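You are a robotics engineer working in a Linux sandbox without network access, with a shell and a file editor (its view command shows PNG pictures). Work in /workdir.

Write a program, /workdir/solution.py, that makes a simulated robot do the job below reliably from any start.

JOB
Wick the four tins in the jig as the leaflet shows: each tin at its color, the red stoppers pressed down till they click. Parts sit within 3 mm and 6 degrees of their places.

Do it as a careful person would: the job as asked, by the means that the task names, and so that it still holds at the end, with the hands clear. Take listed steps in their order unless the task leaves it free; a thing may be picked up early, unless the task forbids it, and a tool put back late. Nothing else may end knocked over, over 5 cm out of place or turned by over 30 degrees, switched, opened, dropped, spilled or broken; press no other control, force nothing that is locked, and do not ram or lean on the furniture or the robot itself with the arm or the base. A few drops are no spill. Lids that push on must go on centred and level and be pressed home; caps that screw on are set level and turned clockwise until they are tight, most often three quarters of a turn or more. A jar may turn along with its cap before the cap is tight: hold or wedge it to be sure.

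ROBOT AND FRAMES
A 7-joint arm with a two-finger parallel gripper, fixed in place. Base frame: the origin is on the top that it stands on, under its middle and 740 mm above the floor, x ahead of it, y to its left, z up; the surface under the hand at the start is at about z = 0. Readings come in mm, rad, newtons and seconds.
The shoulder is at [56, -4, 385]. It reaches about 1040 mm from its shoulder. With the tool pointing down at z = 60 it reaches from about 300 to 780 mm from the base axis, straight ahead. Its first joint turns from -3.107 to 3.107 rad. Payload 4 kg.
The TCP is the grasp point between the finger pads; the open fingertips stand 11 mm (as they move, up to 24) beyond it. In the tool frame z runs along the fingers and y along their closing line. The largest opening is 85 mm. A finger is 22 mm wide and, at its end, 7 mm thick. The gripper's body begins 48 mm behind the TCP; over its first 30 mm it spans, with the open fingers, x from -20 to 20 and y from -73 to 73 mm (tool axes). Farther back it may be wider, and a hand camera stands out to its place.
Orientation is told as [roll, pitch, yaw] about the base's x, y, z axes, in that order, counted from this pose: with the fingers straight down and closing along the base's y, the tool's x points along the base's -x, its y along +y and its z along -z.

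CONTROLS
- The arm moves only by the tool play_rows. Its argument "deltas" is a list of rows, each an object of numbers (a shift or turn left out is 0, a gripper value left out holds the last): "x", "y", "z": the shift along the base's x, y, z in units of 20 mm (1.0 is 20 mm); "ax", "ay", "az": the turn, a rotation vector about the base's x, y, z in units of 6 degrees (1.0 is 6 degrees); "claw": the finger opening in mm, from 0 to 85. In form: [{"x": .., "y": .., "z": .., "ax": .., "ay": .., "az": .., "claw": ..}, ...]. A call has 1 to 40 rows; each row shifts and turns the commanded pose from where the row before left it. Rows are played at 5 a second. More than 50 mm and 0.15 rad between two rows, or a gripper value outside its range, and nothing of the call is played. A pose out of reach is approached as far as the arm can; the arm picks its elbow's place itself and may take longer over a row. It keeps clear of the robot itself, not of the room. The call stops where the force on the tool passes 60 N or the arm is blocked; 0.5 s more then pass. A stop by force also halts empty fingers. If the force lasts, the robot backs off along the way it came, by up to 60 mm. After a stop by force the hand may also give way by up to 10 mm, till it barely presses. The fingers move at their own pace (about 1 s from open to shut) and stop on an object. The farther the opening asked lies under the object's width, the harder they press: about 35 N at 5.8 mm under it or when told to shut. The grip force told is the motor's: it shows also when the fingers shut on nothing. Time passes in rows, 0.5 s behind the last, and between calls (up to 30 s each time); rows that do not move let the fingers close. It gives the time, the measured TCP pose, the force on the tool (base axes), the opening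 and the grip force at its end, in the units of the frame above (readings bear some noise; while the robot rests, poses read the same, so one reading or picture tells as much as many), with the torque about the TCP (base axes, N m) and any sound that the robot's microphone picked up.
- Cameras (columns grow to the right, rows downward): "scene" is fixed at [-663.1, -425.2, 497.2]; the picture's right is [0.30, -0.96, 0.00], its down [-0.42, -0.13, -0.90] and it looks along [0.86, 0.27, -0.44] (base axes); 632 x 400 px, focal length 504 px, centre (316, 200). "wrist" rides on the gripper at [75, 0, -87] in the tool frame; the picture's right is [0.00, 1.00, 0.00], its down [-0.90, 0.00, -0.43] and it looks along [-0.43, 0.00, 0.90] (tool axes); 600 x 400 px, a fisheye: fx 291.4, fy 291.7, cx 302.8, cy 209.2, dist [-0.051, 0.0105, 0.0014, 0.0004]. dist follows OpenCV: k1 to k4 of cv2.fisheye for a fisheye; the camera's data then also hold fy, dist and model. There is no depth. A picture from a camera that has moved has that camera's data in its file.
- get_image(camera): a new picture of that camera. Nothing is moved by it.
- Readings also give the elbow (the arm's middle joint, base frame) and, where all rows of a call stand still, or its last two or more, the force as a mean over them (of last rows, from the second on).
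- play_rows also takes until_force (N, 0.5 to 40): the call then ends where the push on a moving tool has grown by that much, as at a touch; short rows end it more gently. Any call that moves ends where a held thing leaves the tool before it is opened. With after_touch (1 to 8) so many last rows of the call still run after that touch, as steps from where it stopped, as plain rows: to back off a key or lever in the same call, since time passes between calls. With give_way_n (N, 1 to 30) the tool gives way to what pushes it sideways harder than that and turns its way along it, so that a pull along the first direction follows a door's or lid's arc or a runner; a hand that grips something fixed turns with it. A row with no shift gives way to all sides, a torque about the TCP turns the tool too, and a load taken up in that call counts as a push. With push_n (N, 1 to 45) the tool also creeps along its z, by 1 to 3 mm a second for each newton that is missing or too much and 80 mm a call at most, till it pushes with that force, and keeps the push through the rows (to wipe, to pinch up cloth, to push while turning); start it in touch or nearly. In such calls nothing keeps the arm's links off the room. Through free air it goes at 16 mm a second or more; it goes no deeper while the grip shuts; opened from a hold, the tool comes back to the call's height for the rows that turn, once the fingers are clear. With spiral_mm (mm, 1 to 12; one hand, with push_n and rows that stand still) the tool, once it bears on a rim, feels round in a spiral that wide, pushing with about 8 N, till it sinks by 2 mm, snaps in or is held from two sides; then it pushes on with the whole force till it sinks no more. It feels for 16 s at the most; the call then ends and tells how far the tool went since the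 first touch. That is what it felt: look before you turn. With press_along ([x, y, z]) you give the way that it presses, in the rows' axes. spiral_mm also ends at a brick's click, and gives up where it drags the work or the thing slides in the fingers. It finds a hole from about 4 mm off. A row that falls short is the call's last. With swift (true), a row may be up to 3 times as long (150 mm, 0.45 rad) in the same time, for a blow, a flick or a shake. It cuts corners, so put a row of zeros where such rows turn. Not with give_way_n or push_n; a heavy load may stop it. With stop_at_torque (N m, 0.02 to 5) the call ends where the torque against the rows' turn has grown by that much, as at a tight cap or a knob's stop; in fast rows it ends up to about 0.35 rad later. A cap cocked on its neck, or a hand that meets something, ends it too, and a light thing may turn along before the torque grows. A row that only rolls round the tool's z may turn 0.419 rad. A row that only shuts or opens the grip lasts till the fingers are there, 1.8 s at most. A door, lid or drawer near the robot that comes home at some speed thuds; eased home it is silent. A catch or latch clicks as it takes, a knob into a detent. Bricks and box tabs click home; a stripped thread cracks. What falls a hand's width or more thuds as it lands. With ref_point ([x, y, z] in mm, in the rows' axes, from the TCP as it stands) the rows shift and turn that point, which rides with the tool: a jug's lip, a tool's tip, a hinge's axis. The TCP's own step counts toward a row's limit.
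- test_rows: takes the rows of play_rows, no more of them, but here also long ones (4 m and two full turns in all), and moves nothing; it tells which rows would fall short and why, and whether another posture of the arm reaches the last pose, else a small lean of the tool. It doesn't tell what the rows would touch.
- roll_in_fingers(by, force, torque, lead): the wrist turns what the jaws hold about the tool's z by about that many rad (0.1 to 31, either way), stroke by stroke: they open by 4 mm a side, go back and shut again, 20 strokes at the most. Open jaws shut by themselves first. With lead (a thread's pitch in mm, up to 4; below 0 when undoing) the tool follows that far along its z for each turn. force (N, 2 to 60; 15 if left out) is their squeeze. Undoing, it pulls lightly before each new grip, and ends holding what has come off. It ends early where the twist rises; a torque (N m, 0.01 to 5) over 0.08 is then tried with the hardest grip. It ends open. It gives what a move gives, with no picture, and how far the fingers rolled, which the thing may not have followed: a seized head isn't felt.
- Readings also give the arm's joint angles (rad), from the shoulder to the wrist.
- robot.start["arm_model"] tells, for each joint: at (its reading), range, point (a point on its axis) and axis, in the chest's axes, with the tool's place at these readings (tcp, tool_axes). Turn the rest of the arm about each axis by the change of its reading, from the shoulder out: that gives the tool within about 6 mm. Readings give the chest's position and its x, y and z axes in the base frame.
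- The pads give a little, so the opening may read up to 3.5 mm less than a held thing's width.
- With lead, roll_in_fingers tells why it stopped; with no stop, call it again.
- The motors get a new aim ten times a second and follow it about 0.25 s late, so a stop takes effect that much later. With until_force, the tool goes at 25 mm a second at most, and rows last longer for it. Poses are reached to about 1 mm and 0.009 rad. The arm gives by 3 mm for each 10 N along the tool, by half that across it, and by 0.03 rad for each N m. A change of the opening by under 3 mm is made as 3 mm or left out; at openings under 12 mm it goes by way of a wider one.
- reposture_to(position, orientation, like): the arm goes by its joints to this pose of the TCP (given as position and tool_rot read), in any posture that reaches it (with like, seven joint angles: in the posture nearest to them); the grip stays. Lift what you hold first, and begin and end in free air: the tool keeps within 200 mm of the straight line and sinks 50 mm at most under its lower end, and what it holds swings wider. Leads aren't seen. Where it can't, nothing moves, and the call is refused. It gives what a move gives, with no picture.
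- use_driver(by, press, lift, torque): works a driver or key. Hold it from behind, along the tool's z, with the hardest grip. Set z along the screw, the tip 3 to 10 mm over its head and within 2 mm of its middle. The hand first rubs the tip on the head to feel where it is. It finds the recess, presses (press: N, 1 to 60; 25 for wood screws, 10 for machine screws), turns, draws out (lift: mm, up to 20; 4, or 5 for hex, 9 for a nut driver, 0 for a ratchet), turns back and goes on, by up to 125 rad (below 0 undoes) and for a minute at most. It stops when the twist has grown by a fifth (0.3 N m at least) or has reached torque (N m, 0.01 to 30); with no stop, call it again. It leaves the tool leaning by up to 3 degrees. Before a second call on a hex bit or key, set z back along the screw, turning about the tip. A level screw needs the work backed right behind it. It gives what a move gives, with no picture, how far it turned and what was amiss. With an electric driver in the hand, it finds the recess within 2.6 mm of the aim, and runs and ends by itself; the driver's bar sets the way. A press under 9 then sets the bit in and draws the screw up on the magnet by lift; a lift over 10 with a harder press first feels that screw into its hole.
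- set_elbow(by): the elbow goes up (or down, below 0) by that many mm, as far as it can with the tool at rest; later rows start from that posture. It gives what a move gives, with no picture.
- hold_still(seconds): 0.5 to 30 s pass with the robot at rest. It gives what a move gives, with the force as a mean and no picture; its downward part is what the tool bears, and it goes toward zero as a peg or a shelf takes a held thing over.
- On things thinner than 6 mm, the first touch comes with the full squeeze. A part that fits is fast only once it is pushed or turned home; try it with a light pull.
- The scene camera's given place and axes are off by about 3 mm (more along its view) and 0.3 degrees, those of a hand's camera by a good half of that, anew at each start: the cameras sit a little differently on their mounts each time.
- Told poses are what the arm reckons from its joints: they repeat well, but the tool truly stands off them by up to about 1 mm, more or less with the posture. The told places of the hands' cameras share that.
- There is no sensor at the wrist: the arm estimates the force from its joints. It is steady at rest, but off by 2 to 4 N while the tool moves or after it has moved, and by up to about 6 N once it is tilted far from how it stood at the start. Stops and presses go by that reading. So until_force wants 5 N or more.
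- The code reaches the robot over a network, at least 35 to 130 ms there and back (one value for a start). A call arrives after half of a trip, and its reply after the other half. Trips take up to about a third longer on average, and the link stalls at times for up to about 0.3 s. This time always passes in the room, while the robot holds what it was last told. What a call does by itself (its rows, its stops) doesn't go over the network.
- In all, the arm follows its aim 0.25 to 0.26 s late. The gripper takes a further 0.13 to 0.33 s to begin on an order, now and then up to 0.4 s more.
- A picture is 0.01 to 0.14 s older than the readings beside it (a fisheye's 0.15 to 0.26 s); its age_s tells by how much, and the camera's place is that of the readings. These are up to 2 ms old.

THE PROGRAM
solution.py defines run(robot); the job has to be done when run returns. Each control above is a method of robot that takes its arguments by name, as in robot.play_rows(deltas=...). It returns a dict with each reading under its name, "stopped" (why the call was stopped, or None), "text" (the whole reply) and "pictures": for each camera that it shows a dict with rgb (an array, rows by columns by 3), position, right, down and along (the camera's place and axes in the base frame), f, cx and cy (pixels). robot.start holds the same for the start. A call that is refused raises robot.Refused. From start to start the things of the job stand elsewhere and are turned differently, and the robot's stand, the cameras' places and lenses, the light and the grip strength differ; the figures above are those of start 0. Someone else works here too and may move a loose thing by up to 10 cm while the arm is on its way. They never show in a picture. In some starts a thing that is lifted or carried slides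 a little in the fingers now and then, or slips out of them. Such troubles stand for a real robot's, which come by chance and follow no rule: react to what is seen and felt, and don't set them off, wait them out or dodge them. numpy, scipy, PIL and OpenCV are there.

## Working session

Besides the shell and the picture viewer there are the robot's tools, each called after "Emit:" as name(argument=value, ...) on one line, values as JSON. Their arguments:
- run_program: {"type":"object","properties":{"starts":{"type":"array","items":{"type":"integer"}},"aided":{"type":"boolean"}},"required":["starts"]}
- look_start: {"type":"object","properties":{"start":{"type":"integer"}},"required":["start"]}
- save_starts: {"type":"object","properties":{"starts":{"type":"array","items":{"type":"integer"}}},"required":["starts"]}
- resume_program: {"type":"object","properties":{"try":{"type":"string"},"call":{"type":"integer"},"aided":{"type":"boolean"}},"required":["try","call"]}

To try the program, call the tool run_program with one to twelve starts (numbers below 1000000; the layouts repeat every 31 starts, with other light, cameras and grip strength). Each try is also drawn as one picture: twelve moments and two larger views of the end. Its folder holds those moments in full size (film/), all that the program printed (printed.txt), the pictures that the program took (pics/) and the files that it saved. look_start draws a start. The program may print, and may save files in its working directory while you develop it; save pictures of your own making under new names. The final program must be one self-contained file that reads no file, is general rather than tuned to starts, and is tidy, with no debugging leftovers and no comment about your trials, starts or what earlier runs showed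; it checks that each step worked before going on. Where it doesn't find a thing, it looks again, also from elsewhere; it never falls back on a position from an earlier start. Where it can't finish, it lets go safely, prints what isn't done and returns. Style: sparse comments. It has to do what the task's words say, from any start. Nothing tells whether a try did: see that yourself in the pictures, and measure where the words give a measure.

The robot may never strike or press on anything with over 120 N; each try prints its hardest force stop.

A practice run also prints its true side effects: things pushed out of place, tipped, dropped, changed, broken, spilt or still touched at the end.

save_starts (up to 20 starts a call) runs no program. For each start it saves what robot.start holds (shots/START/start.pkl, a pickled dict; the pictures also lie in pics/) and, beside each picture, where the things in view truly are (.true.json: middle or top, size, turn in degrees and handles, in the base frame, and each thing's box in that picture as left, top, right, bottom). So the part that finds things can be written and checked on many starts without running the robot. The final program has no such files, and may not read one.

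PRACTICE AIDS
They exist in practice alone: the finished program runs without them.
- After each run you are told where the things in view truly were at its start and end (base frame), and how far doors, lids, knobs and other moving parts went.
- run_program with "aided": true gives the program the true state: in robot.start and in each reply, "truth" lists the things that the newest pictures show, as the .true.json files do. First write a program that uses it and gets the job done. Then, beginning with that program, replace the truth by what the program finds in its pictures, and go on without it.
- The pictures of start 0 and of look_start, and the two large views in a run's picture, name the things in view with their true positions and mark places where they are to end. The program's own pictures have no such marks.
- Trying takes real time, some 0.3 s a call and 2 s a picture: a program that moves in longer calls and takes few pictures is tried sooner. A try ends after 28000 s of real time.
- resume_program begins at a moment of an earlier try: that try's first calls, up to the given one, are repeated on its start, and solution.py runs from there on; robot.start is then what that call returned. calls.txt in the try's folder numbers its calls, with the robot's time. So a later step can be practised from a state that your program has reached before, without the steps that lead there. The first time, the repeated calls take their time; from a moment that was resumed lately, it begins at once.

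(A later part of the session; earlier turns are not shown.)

```bash
cd /workdir && cat build.py && cat src/a_head.py src/b_view.py src/c_jig.py
```

```text
import glob,sys,re
src=''.join(open(f).read() for f in sorted(glob.glob('src/*.py')))
open('lib.py','w').write(src)
if sys.argv[1:]==['final']:
    open('solution.py','w').write(''.join(l for l in src.splitlines(True) if not l.rstrip().endswith('#DBG')).rstrip()+'\n')
elif sys.argv[1:]!=['lib']:
    open('solution.py','w').write(src+''.join(open(f).read() for f in sys.argv[1:])+open('dev.py').read())
"""Wick four candle tins: tins into the jig, then wicks, bars and stoppers."""
import itertools
from collections import Counter
from contextlib import contextmanager, suppress
from dataclasses import dataclass, field, replace
from functools import cache, cached_property

import cv2
import numpy as np
from scipy import ndimage
from scipy.optimize import least_squares, linear_sum_assignment, minimize
from scipy.spatial import cKDTree
from scipy.spatial.transform import Rotation

# Lengths are in mm and angles in degrees.
AHEAD, LEFT, UP = np.eye(3)
JIG_TOP, JIG_SIZE, JIG_SHIFT = 20.0, (370.0, 100.0), 8.0
POCKET_X, POCKET_R, POCKET_FLOOR = (-135.0, -45.0, 45.0, 135.0), 30.05, 8.0
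LABEL_Y, LABEL_SIZE = 45.3, (60.0, 18.0)
SIZE = {"tin": (58.4, 58.4, 42.0), "wick": (20.0, 20.0, 74.0), "bar": (80.0, 16.0, 12.0),
        "stopper": (16.0, 16.0, 13.0), "rest": (200.0, 44.0, 7.0), "leaflet": (420.0, 300.0, 0.0)}
BAR_FEET, BAR_SPAN = 5.0, 64.0
PARTS = ("tin", "wick", "bar", "stopper")
SEAT_Z = {"tin": 8.0, "wick": 12.0, "bar": 45.0, "stopper": 57.0}
TIN_COLOURS = ("blue", "yellow", "pink", "teal")
# Hue, its spread and the least saturation.
TINTS = {"blue": (228, 28, 0.15), "yellow": (52, 20, 0.35), "pink": (335, 30, 0.18), "teal": (174, 28, 0.15),
         "red": (2, 14, 0.42), "wood": (38, 27, 0.1)}
LEAFLET_LEAN, WALL_Y = 60.0, -395.0
# Heights at which a fallen part may lie: table, wick rest, jig and tins.
FLOORS = (0.0, 7.0, 20.0, 47.0)
GUESS_REACH = {"tin": 20.0, "wick": 2.5, "bar": 6.25, "stopper": 5.0, "rest": 6.25}
# Match scores that show a thing anywhere, and where it is expected.
SURE, LIKELY = 0.42, 0.32
WRIST_TO_TCP = 309.5
TRAVEL_Z, CARRY_Z = 165.0, 120.0


class Trouble(Exception):
    """A step did not go as planned."""


def unit(v):
    return v / (np.linalg.norm(v, axis=-1, keepdims=True) + 1e-12)


def wrap(angle, period=360.0):
    return (angle + period / 2) % period - period / 2


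def bearing(v):
    return np.degrees(np.arctan2(v[1], v[0]))


def apart(a, b):
    return float(np.hypot(a[0] - b[0], a[1] - b[1]))


def at_height(p, z):
    return np.array([p[0], p[1], z], float)


def turn(axis, angle):
    return cv2.Rodrigues(np.asarray(axis, float) * np.radians(angle))[0]


def circle(n):
    a = np.arange(n) * 2 * np.pi / n
    return np.c_[np.cos(a), np.sin(a), np.zeros(n)]


def rectangle(size, step, inset=0.0):
    """Points along a level rectangle's sides, and their outward normals."""
    points, normals = [], []
    for k, sign in itertools.product((0, 1), (-1, 1)):
        half = size[1 - k] / 2 - inset
        side = np.zeros((max(3, int(2 * half / step) + 1), 3))
        side[:, k] = sign * size[k] / 2
        side[:, 1 - k] = np.linspace(-half, half, len(side))
        points.append(side)
        normals.append(np.tile(sign * np.eye(3)[k], (len(side), 1)))
    return np.vstack(points), np.vstack(normals)


@dataclass(eq=False)
class Thing:
    """A rigid thing; its origin is the middle of its underside."""
    kind: str
    foot: np.ndarray
    axes: np.ndarray = field(default_factory=lambda: np.eye(3))
    colour: str = ""
    score: float = 0.0
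    doubtful: bool = False

    def world(self, local):
        return np.asarray(local, float) @ self.axes.T + self.foot

    def local(self, world):
        return (np.asarray(world, float) - self.foot) @ self.axes

    def posed(self, axes):
        """The same thing turned about its middle."""
        return replace(self, foot=self.middle - axes[:, 2] * SIZE[self.kind][2] / 2, axes=axes)

    @property
    def surface(self):
        return self.world(skin(self.kind))

    @property
    def lowest(self):
        return self.surface[:, 2].min()

    @property
    def middle(self):
        return self.world(UP * SIZE[self.kind][2] / 2)

    @property
    def yaw(self):
        return bearing(self.axes[:, 0])

    @property
    def lean(self):
        return np.degrees(np.arccos(np.clip(self.axes[2, 2], -1, 1)))


class View:
    """A picture of the wrist camera, with the mount's error taken out."""

    def __init__(self, picture, gap, mount):
        self.rgb = picture["rgb"].astype(np.float32)
        self.focal = np.array([picture["f"], picture["fy"]])
        self.centre = np.array([picture["cx"], picture["cy"]])
        self.lens = np.r_[np.asarray(picture["dist"], float)[::-1], 1.0]
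        self.told_eye = np.array(picture["position"], float)
        told = np.array([picture["right"], picture["down"], picture["along"]], float)
        self.told_axes = Rotation.from_matrix(told).as_matrix()
        self.remount(mount)
        self.clear = self._unhidden(gap)

    def remount(self, mount):
        self.eye = self.told_eye + mount[:3] @ self.told_axes
        self.axes = Rotation.from_rotvec(-mount[3:] / 1000).as_matrix() @ self.told_axes

    def _image_of(self, q):
        r = np.hypot(q[..., 0], q[..., 1]) + 1e-9
        angle = np.arctan2(r, q[..., 2])
        scale = angle * np.polyval(self.lens, angle ** 2) / r
        return q[..., :2] * scale[..., None] * self.focal + self.centre

    def pixel(self, points):
        return self._image_of((np.asarray(points, float) - self.eye) @ self.axes.T)

    def point(self, pixels, z):
        """Where the rays through these pixels come down to height z."""
        m = (np.asarray(pixels, float) - self.centre) / self.focal
        angle = seen = np.linalg.norm(m, axis=-1, keepdims=True) + 1e-9
        for _ in range(6):
            angle = seen / np.polyval(self.lens, angle ** 2)
        ray = np.concatenate([m * np.sin(angle) / seen, np.cos(angle)], -1) @ self.axes
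        return self.eye + ray * (z - self.eye[2]) / np.minimum(ray[..., 2:], -1e-3)

    @staticmethod
    def sample(image, pixels):
        grid = pixels.reshape(len(pixels), -1, 2).astype(np.float32)
        values = np.concatenate([cv2.remap(image, grid[k:k + 30000], None, cv2.INTER_LINEAR)
                                 for k in range(0, len(grid), 30000)])
        return values.reshape(pixels.shape[:-1] + image.shape[2:])

    def sees(self, points):
        return self.sample(self.clear, self.pixel(np.atleast_2d(points))) > 0.99

    def _unhidden(self, gap):
        mask = np.zeros(self.rgb.shape[:2], np.uint8)
        cv2.circle(mask, tuple(int(c) for c in self.centre), int(1.02 * self.focal[0]), 1, -1)
        grid = np.array(list(itertools.product((-1, 0, 1), repeat=3)))
        for middle, half in finger_boxes(gap):
            corners = self._image_of((middle + grid * half - CAMERA_AT) @ CAMERA_AXES.T)
            cv2.fillConvexPoly(mask, cv2.convexHull(corners.round().astype(np.int32)), 0)
        return cv2.erode(mask, np.ones((7, 7)), borderValue=0).astype(np.float32)

    @cached_property
    def balanced(self):
        """The colours, balanced so that the table is grey."""
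        soft = cv2.GaussianBlur(self.rgb, (0, 0), 0.6)
        top, low = soft.max(2), soft.min(2)
        pale = (self.clear > 0) & (top < 245) & (low > 30) & (low > 0.6 * top)
        cast = np.ones(3)
        if pale.sum() > 2000:
            cast = np.median(soft[pale] / soft[pale].mean(1, keepdims=True), axis=0)
        even, burnt = soft / cast, np.clip((soft - 235) / 15, 0, 1)
        return (even + burnt * (even.max(2, keepdims=True) - even)).astype(np.float32)

    def tinted(self, colour):
        middle, spread, least_sat = TINTS[colour]
        hue, sat, value = cv2.split(cv2.cvtColor(self.balanced, cv2.COLOR_RGB2HSV))
        return ((abs(wrap(hue - middle)) < spread) & (sat > least_sat) & (sat * value > 9)) * self.clear

    def _tones(self):
        """Brightness, yellowness and redness on a scale that shade hardly changes."""
        mix = np.array([[0.33, 0.34, 0.33], [0.6, 0.6, -1.2], [0.8, -0.8, 0.0]], np.float32)
        return cv2.transform(100 * np.log(cv2.GaussianBlur(self.rgb, (0, 0), 0.7) + 25), mix)

    def _levelled(self, field, noise):
        size = np.linalg.norm(field, axis=2, keepdims=True)
        field = field / (size + noise * np.median(size[self.clear > 0]) + 0.3)
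        return cv2.GaussianBlur(field, (0, 0), 0.8) * self.clear[..., None]

    def _steps(self):
        dx, dy = (cv2.Scharr(self._tones(), -1, k, 1 - k, scale=1 / 32) for k in (1, 0))
        field = np.dstack([(dy * dy - dx * dx).sum(2), -2 * (dx * dy).sum(2)])
        return field / np.sqrt(np.linalg.norm(field, axis=2, keepdims=True) + 1e-6)

    @cached_property
    def borders(self):
        """The direction of colour steps, as vectors at twice their angle."""
        return self._levelled(self._steps(), 3)

    @cached_property
    def blurred_borders(self):
        return cv2.GaussianBlur(self.borders, (0, 0), 2.2)

    @cached_property
    def crisp_borders(self):
        field = self._steps()
        size = np.linalg.norm(field, axis=2)
        peak = cv2.dilate(size, cv2.getStructuringElement(cv2.MORPH_ELLIPSE, (7, 7)))
        return field * (self.clear / (peak + 3 * np.median(size[self.clear > 0]) + 0.3))[..., None]

    def _lines(self, contrast):
        def shifted(image, by):
            return cv2.warpAffine(image, np.c_[np.eye(2), by], image.shape[1::-1], borderMode=cv2.BORDER_REPLICATE)

        tones, field = self._tones(), np.zeros(self.clear.shape + (2,), np.float32)
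        for (x, y, _), twice in zip(circle(16), circle(8)):
            line = sum(shifted(tones, (k * x, k * y)) for k in (-3, -1.5, 0, 1.5, 3)) / 5
            strength = 0
            for width in (2.2, 4.2):
                a, b = (line - shifted(line, (-k * y, k * x)) for k in (-width, width))
                strength = np.maximum(strength, contrast(a, b))
            field += strength[..., None] * twice[:2].astype(np.float32)
        return field

    @cached_property
    def streaks(self):
        """The direction of thin lines, as vectors at twice their angle."""
        return self._levelled(self._lines(lambda a, b: np.linalg.norm(a + b, axis=2) - np.linalg.norm(a - b, axis=2)), 6)

    @cached_property
    def pale_streaks(self):
        return self._levelled(self._lines(lambda a, b: 0.1 * np.minimum(a, b)[..., 0]), 6)

    def edges(self, points, normals, along, reach, polarity=None):
        """The strongest colour step near each point of an outline.

        Gives the pixels, the outline's normals in the picture, and which are usable."""
        start = self.pixel(points)
        tangent = unit(self.pixel(points + 0.1 * along) - start)
        normal = tangent[:, ::-1] * [1, -1]
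        normal *= np.sign(((self.pixel(points + 0.1 * normals) - start) * normal).sum(1))[:, None]
        offsets = np.arange(-reach - 0.75, reach + 0.76, 0.25)
        line = start[:, None] + normal[:, None] * offsets[:, None]
        profile = sum(self.sample(self.rgb, line + k * tangent[:, None]) for k in (-1, 0, 1)) / 3
        step = profile[:, 6:] - profile[:, :-6]
        size = np.linalg.norm(step, axis=2) if polarity is None else step @ np.asarray(polarity)
        size = ndimage.gaussian_filter1d(size, 1.5, axis=1, mode="nearest")
        best = size.argmax(1)
        good = (best > 0) & (best < size.shape[1] - 1) & (size.max(1) > 7)
        good &= self.sample(self.clear, line).min(1) > 0.5
        return start + normal * offsets[3:-3][best, None], normal, good


def blobs(mask, least_area):
    """The pixels (column, row) of each connected patch."""
    count, labels, stats, _ = cv2.connectedComponentsWithStats(mask.astype(np.uint8))
    for k in range(1, count):
        x, y, w, h, area = stats[k]
        if area >= least_area:
            yield np.argwhere(labels[y:y + h, x:x + w] == k)[:, ::-1] + [x, y]


def bounding_box(points):
    """Middle, length, width and bearing of the least rectangle round level points."""
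    (x, y), (a, b), angle = cv2.minAreaRect(points[:, :2].astype(np.float32))
    return np.array([x, y, 0.0]), max(a, b), min(a, b), angle if a >= b else angle + 90


def misfit(view, points, found):
    pixels, normals, good = found
    return ((view.pixel(points[good]) - pixels[good]) * normals[good]).sum(1)


def robust_fit(residuals, start):
    return least_squares(residuals, start, loss="cauchy", f_scale=0.6, max_nfev=25).x


def jig_outlines():
    """Points, normals and colour polarity of the labels, pocket rims and top edge."""
    label, label_normals = rectangle(LABEL_SIZE, 4, inset=3)
    edge, edge_normals = rectangle(JIG_SIZE, 8, inset=5)
    ring = circle(36)
    return [(np.vstack([label + [x, LABEL_Y, JIG_TOP] for x in POCKET_X]),
             np.tile(label_normals, (4, 1)), None),
            (np.vstack([ring * POCKET_R + [x, 0, JIG_TOP] for x in POCKET_X]),
             np.tile(ring, (4, 1)), (0.6, 0.6, 0.6)),
            (edge + [0, JIG_SHIFT, JIG_TOP], edge_normals, (-1.2, 0.0, 0.8))]


JIG_OUTLINES = jig_outlines()
JIG_POINTS = np.vstack([outline[0] for outline in JIG_OUTLINES])


def jig_at(x, y, yaw):
    return Thing("jig", np.array([x, y, 0.0]), turn(UP, yaw))


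def jig_edges(view, jig, reach):
    found = [view.edges(jig.world(points), normals @ jig.axes.T,
                        np.cross(UP, normals) @ jig.axes.T, reach, polarity)
             for points, normals, polarity in JIG_OUTLINES]
    return [np.concatenate(part) for part in zip(*found)]


def colour_costs(views, patches):
    """How far the hue at these points (one set for each view) is from each tin colour."""
    colours = [view.sample(view.balanced, view.pixel(points))[view.sees(points)]
               for view, points in zip(views, patches) if len(points)]
    if sum(map(len, colours)) < 10:
        return np.full(len(TIN_COLOURS), 180.0)
    hue = cv2.cvtColor(np.median(np.vstack(colours), axis=0)[None, None], cv2.COLOR_RGB2HSV)[0, 0, 0]
    return abs(wrap(hue - np.array([TINTS[name][0] for name in TIN_COLOURS])))


def label_costs(views, jig):
    border = rectangle((LABEL_SIZE[0] - 5, LABEL_SIZE[1] - 4), 2)[0]
    return np.array([colour_costs(views, [jig.world(border + [x, LABEL_Y, JIG_TOP])] * len(views)) for x in POCKET_X])


def find_jig(view):
    """Try each label-shaped patch as each of the labels; all four pockets have to show."""
    pocket = abs(JIG_POINTS[:, :1] - POCKET_X).argmin(1)
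    best, best_score = None, 0.4
    for name in ("blue", "teal"):
        mask = cv2.morphologyEx(view.tinted(name), cv2.MORPH_CLOSE, np.ones((5, 5)))
        for pixels in blobs(mask, 80):
            middle, length, width, angle = bounding_box(view.point(pixels, JIG_TOP))
            if not (50 < length < 70 and 11 < width < 26):
                continue
            for yaw, x in itertools.product((angle, angle + 180), POCKET_X):
                pose = np.r_[(middle - turn(UP, yaw) @ [x, LABEL_Y, 0])[:2], yaw]
                if view.sees(jig_at(*pose).world(JIG_POINTS)).mean() < 0.8:
                    continue
                for reach in (9, 6, 4, 2.5):
                    found = jig_edges(view, jig_at(*pose), reach)
                    pose = robust_fit(lambda p: misfit(view, jig_at(*p).world(JIG_POINTS), found), pose)
                close = abs(misfit(view, jig_at(*pose).world(JIG_POINTS), found)) < 1
                score = (np.bincount(pocket[found[2]][close], minlength=4) / np.bincount(pocket)).min()
                if score > best_score:
                    best, best_score = replace(jig_at(*pose), score=score), score
    return best


def calibrate(views, jig):
    """Fit the jig's place and the camera's mount to views from several sides."""
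    def residuals(x):
        points = jig_at(*x[6:]).world(JIG_POINTS)
        for view in views:
            view.remount(x[:6])
        return np.concatenate([misfit(v, points, f) for v, f in zip(views, found)] + [x[:6] * 0.1])

    x = np.r_[np.zeros(6), jig.foot[:2], jig.yaw]
    for reach in (7, 4, 2.5, 1.5):
        found = [jig_edges(view, jig_at(*x[6:]), reach) for view in views]
        x = robust_fit(residuals, x)
        error = np.median(abs(residuals(x)))
    return jig_at(*x[6:]), x[:6], error
```

```bash
cd /workdir; cp -r src src_023; cat src/d_match.py src/e_scan.py src/f_hand.py
```

```text
# Radius and heights of the round parts' lower and upper edges; radius of a hole on top and below.
EDGES = {"tin": (29.2, 1.5, 41.5), "stopper": (7.7, 0.6, 12.4)}
HOLES = {"bar": (2.3, 5.0), "stopper": (1.7, 4.5)}


def segment(start, end, count):
    points = np.linspace(start, end, count + 2)[1:-1]
    return points, np.tile(unit(np.subtract(end, start)), (count, 1))


def ring(radius, z, count, eye=None):
    """A level circle; given an eye, only the part that faces it."""
    out = circle(count)
    if eye is not None:
        out = out[out @ eye > radius]
    return out * radius + UP * z, np.cross(UP, out)


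def prism_edges(profile, width, eye):
    """The edges that show of a clockwise profile in x and z, drawn out along y."""
    corners = np.insert(np.array(profile, float), 1, 0, axis=1)
    runs = np.roll(corners, -1, axis=0) - corners
    faces, half = (np.cross(runs, LEFT) * (eye - corners)).sum(1) > 0, LEFT * width / 2
    for k, (corner, run) in enumerate(zip(corners, runs)):
        lines = [(corner + side * half, run) for side in (-1, 1) if faces[k] or side * eye[1] > width / 2]
        hollow = np.cross(runs[k - 1], run)[1] < 0
        if faces[[k - 1, k]].sum() > hollow:
            lines.append((corner - half, 2 * half))
        for start, line in lines:
            broadside = 1 - (unit(line) @ unit(eye)) ** 2
            yield segment(start, start + line, int(2.4 * np.linalg.norm(line) ** 0.5 * broadside))


def outline(thing, eye):
    """Points and directions, in the thing's frame, of the edges that show from the eye."""
    length, width, height = SIZE[thing.kind]
    eye = thing.local(eye)
    top, bottom = eye[2] > height, eye[2] < 0
    parts = []
    if thing.kind in HOLES and abs(unit(eye)[2]) > 0.35:
        parts.append(ring(HOLES[thing.kind][bottom.item()], height if top else BAR_FEET * (thing.kind == "bar"), 18))
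    if thing.kind == "wick":
        parts.append(ring(length / 2, 1.7, 24))
    elif thing.kind in EDGES:
        radius, low, high = EDGES[thing.kind]
        parts += [ring(radius, high, 48, None if top else eye), ring(radius, low, 48, None if bottom else eye)]
        if apart(eye, UP) > 2 * radius:
            spread = np.degrees(np.arccos(radius / apart(eye, UP)))
            count = int(8 * height / radius * apart(unit(eye), UP)) + 1
            sides = [turn(UP, bearing(eye) + k * spread)[:, 0] * radius for k in (-1, 1)]
            parts += [segment(side, side + UP * height, count) for side in sides]
    else:
        end = [(length / 2, height), (length / 2, 0)] + [(BAR_SPAN / 2, 0), (BAR_SPAN / 2, BAR_FEET)] * (thing.kind == "bar")
        parts += prism_edges(end + [(-x, z) for x, z in end[::-1]], width, eye)
    return [np.vstack(part) for part in zip(*parts)]


def evidence(view, field, points, along):
    """How well the picture's lines follow these lines, and how much of them is in sight."""
    if points.size > 100000 and along.ndim < 3:
        return np.hstack([evidence(view, field, half, along) for half in np.array_split(points, 2)])
    pixels = view.pixel(points)
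    x, y = unit(view.pixel(points + 0.2 * along) - pixels).transpose(2, 0, 1)
    seen = view.sample(field, pixels)
    return (seen[..., 0] * (x * x - y * y) + seen[..., 1] * 2 * x * y).mean(1), view.sample(view.clear, pixels).mean(1)


class Match:
    """Scores poses near a thing's own by its edges in some views, from 0 (none) to about 0.7."""

    def __init__(self, thing, views, borders="borders", stride=1, rod_only=False):
        self.parts = [(view, getattr(view, borders), *(part[::stride] for part in outline(thing, view.eye)))
                      for view in views if not rod_only]
        self.blanks = []
        if thing.kind == "wick":
            # Of a lying wick, the lit upper side shows.
            lying = thing.lean > 45
            low, high, count = (18, 56, 12) if rod_only else (6, SIZE["wick"][2], 24)
            side = 1.6 * thing.axes[2] * lying
            rod = segment(side + UP * low, side + UP * high, count)
            self.parts += [(view, view.pale_streaks if lying else view.streaks, *rod) for view in views]
            if lying and not rod_only:
                self.blanks = [(view, view.pale_streaks, *segment(side + UP * z, side + UP * (z + 8), 4))
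                               for view in views for z in (-9, 75)]

    def __call__(self, feet, axes):
        def summed(parts):
            return np.sum([evidence(view, field, np.reshape(feet, (-1, 1, 3)) + points @ axes.T, along @ axes.T)
                           for view, field, points, along in parts], axis=0)

        total, sight = summed(self.parts)
        return (total - (0.4 * summed(self.blanks)[0] if self.blanks else 0)) / (sight + 0.2)


def search(thing, views, reach, yaws=(0,), step=1.25):
    """The best match among level shifts and turns."""
    steps = np.arange(-reach, reach + 0.1, step)
    feet = thing.foot + np.array([[x, y, 0] for x in steps for y in steps])
    match = Match(thing, views)
    scores = np.array([match(feet, turn(UP, yaw) @ thing.axes) for yaw in yaws])
    k, best = np.unravel_index(scores.argmax(), scores.shape)
    return replace(thing, foot=feet[best], axes=turn(UP, yaws[k]) @ thing.axes, score=scores.max())


def refine(thing, views, shifts, spins=(), **options):
    """Climb to the best match, by shifts along and turns about the given directions."""
    def placed(x):
        spin = x[len(shifts):] @ np.reshape(spins, (-1, 3))
        axes = turn(spin, 1.5) @ thing.axes
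        return thing.middle + x[:len(shifts)] @ shifts - axes[:, 2] * SIZE[thing.kind][2] / 2, axes

    match, count = Match(thing, views, **options), len(shifts) + len(spins)
    fit = minimize(lambda x: 2e-4 * x @ x - match(*placed(x))[0], np.zeros(count), method="Nelder-Mead",
                   options={"initial_simplex": np.eye(count + 1, count, -1), "xatol": 0.05, "fatol": 1e-3})
    foot, axes = placed(fit.x)
    return replace(thing, foot=foot, axes=axes, score=match(foot, axes)[0])


def best_first(things):
    return sorted(things, key=lambda thing: -thing.score)


def nearest_views(views, thing):
    seeing = [view for view in views if view.sees(thing.middle)[0]] or views
    return sorted(seeing, key=lambda view: np.linalg.norm(view.eye - thing.middle))[:5]


def fit_fallen_wick(guess, views):
    """Refine the whole pose; something round with no rod on it does not count."""
    wick = refine(guess, views, np.eye(3), guess.axes.T[:2])
    return replace(wick, score=min(wick.score, Match(wick, views, rod_only=True)(wick.foot, wick.axes)[0]))


def locate(guess, views, reach):
    """The best match near a guess, for a thing that rests as the guess does."""
    views = nearest_views(views, guess)
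    lying = 8 < guess.lean < 172
    if guess.kind == "wick":
        guess = search(guess, views, reach)
        return fit_fallen_wick(guess, views) if lying else refine(guess, views, np.eye(3))
    if lying or guess.kind not in EDGES:
        return refine(search(guess, views, reach, range(-6, 7, 2)), views, [AHEAD, LEFT], [UP])
    return refine(search(guess, views, reach), views, [AHEAD, LEFT])


def postures(thing):
    """Families of ways in which a thing may have come to rest."""
    if thing.kind == "bar":
        return [[turn(UP, thing.yaw + yaw) @ turn(LEFT, pitch) @ turn(AHEAD, roll)
                 for yaw in (-6, 0, 6) for pitch in range(-40, 41, 10)] for roll in range(0, 360, 45)]
    return [[turn(UP, bearing(way)) @ turn(LEFT, lean) for way in circle(int(23 * np.sin(np.radians(lean))) + 1)]
            for lean in (*range(0, 91, 15), 180)]


def tint_lead(tin, views):
    """How much more of a tin's colour shows at its bottom than at its mouth."""
    lead = 0.0
    for view in views:
        facing = unit(view.eye - tin.middle) @ tin.axes[:, 2]
        end = tin.world(np.vstack([ring(radius, SIZE["tin"][2] * (facing > 0), 16)[0] for radius in (8, 18)]))
        tinted = view.sample(view.tinted(tin.colour), view.pixel(end))
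        lead -= facing * ((tinted - 0.5) * view.sees(end)).mean()
    return lead / len(views)


def fit_freely(thing, views):
    """Refine the whole pose; a thing is likelier to lie flat than to lean."""
    spins = {"bar": thing.axes.T, "tin": thing.axes.T[:2], "stopper": 3 * thing.axes.T[:2]}[thing.kind]
    thing = refine(thing, views, np.eye(3), spins, borders="crisp_borders")
    side = unit(thing.axes[2] * [thing.kind != "bar", 1, 0])
    up = max((thing.axes @ way for way in (UP, -UP, side)), key=lambda way: way[2])
    if up[2] < 0.992:
        return replace(thing, score=thing.score - 0.04)
    flat = thing.posed(cv2.Rodrigues(np.cross(up, UP))[0] @ thing.axes)
    return replace(flat, foot=flat.foot - UP * flat.lowest * (flat.lowest < 3))


def settle(guess, views, reach):
    """The best match near a guess, however the thing rests."""
    if guess.kind == "wick":
        return locate(guess, views, reach)
    views, fits = nearest_views(views, guess), []
    steps = np.arange(-reach, reach + 0.1, 2.5)
    along = steps * (2.5 if guess.kind == "bar" else 1)
    shifts = np.array(list(itertools.product(along, steps, FLOORS))) @ turn(UP, guess.yaw).T
    for family in postures(guess):
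        rough = []
        for thing in map(guess.posed, family):
            feet = thing.foot - UP * thing.lowest + shifts
            scores = Match(thing, views, borders="blurred_borders", stride=3)(feet, thing.axes)
            rough.append(replace(thing, foot=feet[scores.argmax()], score=scores.max()))
        fits += [fit_freely(thing, views) for thing in best_first(rough)[:2]]
    best = best_first(fits)[0]
    best = max(best, fit_freely(best.posed(best.axes @ turn(AHEAD, 180)), views),
               key=lambda thing: tint_lead(thing, views) if thing.kind == "tin" else thing.score)
    return replace(best, score=Match(best, views)(best.foot + np.outer((-1, 0, 1), UP), best.axes).max())


def inspect(seat, views):
    """The part at a seat; it counts as level and fully down unless it plainly is not."""
    level = locate(seat, views, 7.5)
    free = refine(level, nearest_views(views, seat), np.eye(3), level.axes.T[:2])
    if free.lean > (7.5 if seat.kind in EDGES else 4.5) or abs(free.middle[2] - seat.middle[2]) > 4:
        return free
    return replace(level, foot=at_height(level.foot, seat.foot[2]))


def sits_well(thing, seat):
    askew = thing.kind == "bar" and abs(wrap(thing.yaw - seat.yaw, 180)) > 4
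    return np.linalg.norm(thing.foot - seat.foot) < 2.5 and thing.lean < 4.5 and not askew


def clash(thing, other):
    """Whether the thing would take up room that the other one fills."""
    if other.kind in ("tin", "wick") and other.kind != thing.kind:
        return False
    core = other.local(thing.world(np.linspace(0.1, 0.9, 9)[:, None] * UP * SIZE[thing.kind][2]))
    points = skin(other.kind)
    if other.kind in ("jig", "rest"):
        sunken = core[core[:, 2] < points[:, 2].max() - 5, :2]
        return (cKDTree(points[:, :2]).query(sunken)[0] < 3).any()
    return ((core > points.min(0)) & (core < points.max(0))).all(1).any()


class Scan:
    """Finds things on a grid of places round the jig, from several views at once."""
    STEP = 2.0

    def __init__(self, views, jig, known, seats=()):
        self.views, self.jig, self.known, self.seats = views, jig, list(known), seats
        xs, ys = np.meshgrid(np.arange(-450, 451, self.STEP), np.arange(-350, 341, self.STEP))
        self.grid = jig.world(np.dstack([xs, ys, 0 * xs]))
        self.uncovered = self.footprints("leaflet", "stand").query(self.grid[..., :2], distance_upper_bound=9)[0] > 9

    def footprints(self, *kinds):
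        return cKDTree(np.vstack([thing.surface[:, :2] for thing in self.known if thing.kind in kinds]))

    def share(self, images, z):
        """The mean of one image for each view, at each place of the grid lifted to height z."""
        total = sight = 0
        for view, image in zip(self.views, images):
            pixels = view.pixel(self.grid + UP * z)
            total, sight = total + view.sample(image, pixels), sight + view.sample(view.clear, pixels)
        return total / (sight + 0.5)

    def tinted(self, colour, z):
        return self.share([view.tinted(colour) for view in self.views], z)

    def aligned(self, z, yaw):
        """How well the colour steps at height z follow a heading in the jig's frame."""
        points, along = (self.grid + UP * z).reshape(-1, 1, 3), turn(UP, self.jig.yaw + yaw)[:, 0]
        found, seen = sum(np.array(evidence(view, view.borders, points, along)) for view in self.views)
        return (found / (seen + 0.5)).reshape(self.grid.shape[:2])

    def peaks(self, response, spacing, count, least):
        response = response * self.uncovered + 1e-9 * np.arange(response.size).reshape(response.shape)
        tops = (response == ndimage.maximum_filter(response, int(spacing / self.STEP))) & (response > least)
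        return [tuple(cell) for cell in np.argwhere(tops)[np.argsort(-response[tops])[:count]]]

    def round_guesses(self, kind, colour, floor):
        length, tint = SIZE[kind][0], self.tinted(colour or "red", floor + 7)
        inner, outer = (cv2.GaussianBlur(tint, (0, 0), k * length / self.STEP) for k in (0.25, 0.6))
        return [Thing(kind, self.grid[cell] + UP * floor, colour=colour)
                for cell in self.peaks(inner - outer, length, 14, 0.04)]

    def board_guesses(self, kind, floor):
        length, width, height = SIZE[kind]
        wood = self.tinted("wood", floor + height)
        for thing in self.known:
            points = skin(thing.kind)
            if thing.kind in ("jig", "rest") and points[:, 2].max() > floor:
                local = thing.local(self.grid)[..., :2]
                wood[((local > points.min(0)[:2] - 2) & (local < points.max(0)[:2] + 2)).all(2)] = 0.3
        steps = np.arange(-length / 2 - 12, length / 2 + 13, self.STEP)
        # Wood that lies on wood shows only by its edges.
        edges = np.dstack([self.aligned(floor + height, yaw) for yaw in (0, 45)]) if floor else None
        yaws, responses = range(0, 180, 6), []
        for yaw in yaws:
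            beyond = abs(np.dstack(np.meshgrid(steps, steps)) @ turn(UP, yaw)[:2, :2]) - [length / 2, width / 2]
            inside, border, sides = (mask / mask.sum() for mask in (
                beyond.max(2) < 0, abs(beyond.max(2) - 6) < 3, (beyond[..., 0] < 0) & (abs(beyond[..., 1]) < 1.2)))
            response = cv2.filter2D(wood, -1, inside - border)
            if floor:
                lines = cv2.filter2D(edges @ turn(UP, 2 * yaw)[:2, 0], -1, sides)
                response = np.maximum(response, 2 * lines * cv2.filter2D(wood, -1, inside))
            responses.append(response)
        best = np.argmax(responses, 0)
        return [Thing(kind, self.grid[cell] + UP * floor, turn(UP, self.jig.yaw + yaws[best[cell]]))
                for cell in self.peaks(np.max(responses, 0), 1.5 * width, 14, 0.15)]

    def wick_guesses(self):
        rod, along = segment(UP * 14, UP * 78, 7)
        response = np.zeros(self.grid.shape[:2])
        sight = response + 1
        for view in self.views:
            near = np.linalg.norm(self.grid - view.eye, axis=2) < 450
            found, seen = evidence(view, view.streaks, self.grid[near][:, None] + rod, along)
            response[near] += found
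            sight[near] += seen
        return [Thing("wick", self.grid[cell]) for cell in self.peaks(response / sight, 20, 16, 0.2)]

    def rod_scores(self, points, along, pale):
        found, seen = np.sum([evidence(view, view.pale_streaks if pale else view.streaks, points, along)
                              for view in self.views], axis=0)
        return found / (seen + 1)

    def fallen_wicks(self, pale):
        """Follow thin lines through space, and try the disc all along the best of them.

        A wick that lies low catches the light; a steep one may be paler or darker than its ground."""
        ways = np.vstack([circle(int(60 * np.sin(a))) * np.sin(a) + UP * np.cos(a)
                          for a in np.radians(np.arange(49, 90, 8) if pale else np.arange(14, 45, 7))])[:, None]
        strength = [np.linalg.norm(view.pale_streaks if pale else view.streaks, axis=2) for view in self.views]
        rods, guesses = [], []
        for z in range(5, 60, 5):
            for cell in self.peaks(self.share(strength, z), 20, 30, 0.2):
                point = self.grid[cell] + UP * z
                scores = self.rod_scores(point + ways * np.linspace(-16, 16, 7)[:, None], ways, pale)
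                way = ways[scores.argmax(), 0]
                axes = turn(UP, bearing(way)) @ turn(LEFT, np.degrees(np.arccos(way[2])))
                rods.append(Thing("wick", point - way * SIZE["wick"][2] / 2, axes, score=scores.max()))
        for rod in best_first(rods):
            if all(np.linalg.norm(guess.middle - rod.middle) > 14 for guess in guesses):
                guesses.append(rod)
        return [self.slide_disc(rod.posed(rod.axes @ turn(AHEAD, flip))) for rod in guesses[:24] for flip in (0, 180)]

    def slide_disc(self, rod):
        views, across = nearest_views(self.views, rod), rod.axes.T[:2]
        rod = refine(rod, views, across, 2 * across, rod_only=True)
        feet = rod.world(np.outer(np.arange(-33, 34, 1.5), UP))
        scores = Match(rod, views)(feet, rod.axes)
        return fit_fallen_wick(replace(rod, foot=feet[scores.argmax()]), views)

    def guesses(self, kind, colour, floor):
        if kind in EDGES:
            return self.round_guesses(kind, colour, floor)[:4 if colour else None]
        return self.board_guesses(kind, floor)[:3 if kind == "rest" else None]

    def standing(self, kind, colour):
        guesses = self.wick_guesses() if kind == "wick" else self.guesses(kind, colour, 0)
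        return ([locate(guess, self.views, GUESS_REACH[kind]) for guess in guesses if self.is_free(guess)]
                + [inspect(seat, self.views) for seat in self.seats if (seat.kind, seat.colour) == (kind, colour)])

    def fallen(self, kind, colour):
        if kind == "wick":
            return self.fallen_wicks(pale=True) + self.fallen_wicks(pale=False)
        taken, guesses = self.footprints(kind, "leaflet"), []
        for floor in FLOORS:
            guesses += [guess for guess in self.guesses(kind, colour, floor) if taken.query(guess.foot[:2])[0] > 9
                        and all(apart(guess.foot, other.foot) > 7 for other in guesses)][:3]
        return [settle(guess, self.views, max(10, GUESS_REACH[kind])) for guess in guesses]

    def colour_of(self, tin):
        walls = [tin.world(ring(EDGES["tin"][0], 27, 48, 0.6 * tin.local(view.eye))[0]) for view in self.views]
        return TIN_COLOURS[colour_costs(self.views, walls).argmin()]

    def is_free(self, thing):
        return not any(clash(thing, other) for other in self.known)

    def is_real(self, thing):
        if thing.kind != "wick":
            return thing.score > SURE
        if thing.lean < 8:
            return thing.score > LIKELY
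        low = thing.foot[2] - SIZE["wick"][0] / 2 * np.sin(np.radians(thing.lean))
        rests = low > -4 and (low < 3.5 or self.footprints("jig", "rest", "tin").query(thing.foot[:2])[0] < 25)
        rests &= self.footprints("stand").query(thing.middle[:2])[0] > 14
        beyond = thing.world(np.linspace((-20, 82), (-8, 94), 5).T[..., None] * UP)
        runs_on = self.rod_scores(beyond, thing.axes[:, 2], thing.lean > 45).max()
        thing.dbg = (round(runs_on, 2), rests) #DBG
        return thing.score > SURE and rests and runs_on < 0.25

    def find(self, kind, count, colour="", fallen=False):
        found = []
        for thing in best_first((self.fallen if fallen else self.standing)(kind, colour)):
            if (len(found) < count and self.is_real(thing) and self.is_free(thing)
                    and (kind != "tin" or self.colour_of(thing) == colour)):
                found.append(thing)
                self.known.append(thing)
            elif self.is_free(thing): self.bad = getattr(self, 'bad', []) + [thing] #DBG
        return found

    def leaflet(self):
        return refine(search(leaflet_at(self.jig, 0), self.views, 110, step=2.5), self.views, [AHEAD, LEFT], [UP])


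def leaflet_at(jig, x):
    axes = jig.axes @ turn(AHEAD, -LEAFLET_LEAN)
    return Thing("leaflet", jig.world([x, -200, 5]) - axes[:, 1] * SIZE["leaflet"][1] / 2, axes)


CAMERA_AT = np.array([74.7, 0.0, -87.5])
CAMERA_AXES = np.array([[0.0, 1.0, 0.0], [-0.9026, 0.0, -0.4305], [-0.4305, 0.0, 0.9026]])


def tip_depth(gap):
    """How far the fingertips stand beyond the TCP at this opening."""
    return np.sqrt(57.15 ** 2 - (gap / 2 - 6.0) ** 2) - 33.0


def box(xs, ys, zs):
    spans = np.array([xs, ys, zs], float)
    return spans.mean(1), abs(spans[:, 1] - spans[:, 0]) / 2


def finger_boxes(gap):
    """Middles and half sizes, in the tool frame, of the fingers and their links."""
    g, tip = gap / 2, tip_depth(gap)
    boxes = [box((-20, 20), (-38, 38), (-80, -48))]
    for s in (-1, 1):
        boxes += [box((-11, 11), (s * g, s * (g + 7.5)), (tip - 38, tip)),
                  box((-8, 8), (s * (g + 6), s * (g + 15)), (tip - 38, tip - 9)),
                  box((-19, 19), (s * (g + 2), s * (g + 22)), (tip - 58, tip - 38)),
                  box((-14, 14), (s * (g + 15), s * (g + 34)), (tip - 58, tip - 37)),
                  box((-19, 19), (s * g * 0.45, s * (g * 0.3 + 62)), (-80, tip - 56))]
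    return boxes


@cache
def hand_boxes(gap):
    return finger_boxes(gap) + [box((-40, 40), (-65, 65), (-110, -70)),
                                box((-47, 47), (-47, 47), (-330, -110)),
                                box((-70, 70), (-70, 70), (-365, -255)),
                                box((35, 108), (-24, 24), (-135, -76)),
                                box((-68, -35), (-26, 26), (-140, -70)),
                                box((35, 78), (-48, 48), (-185, -145))]
```

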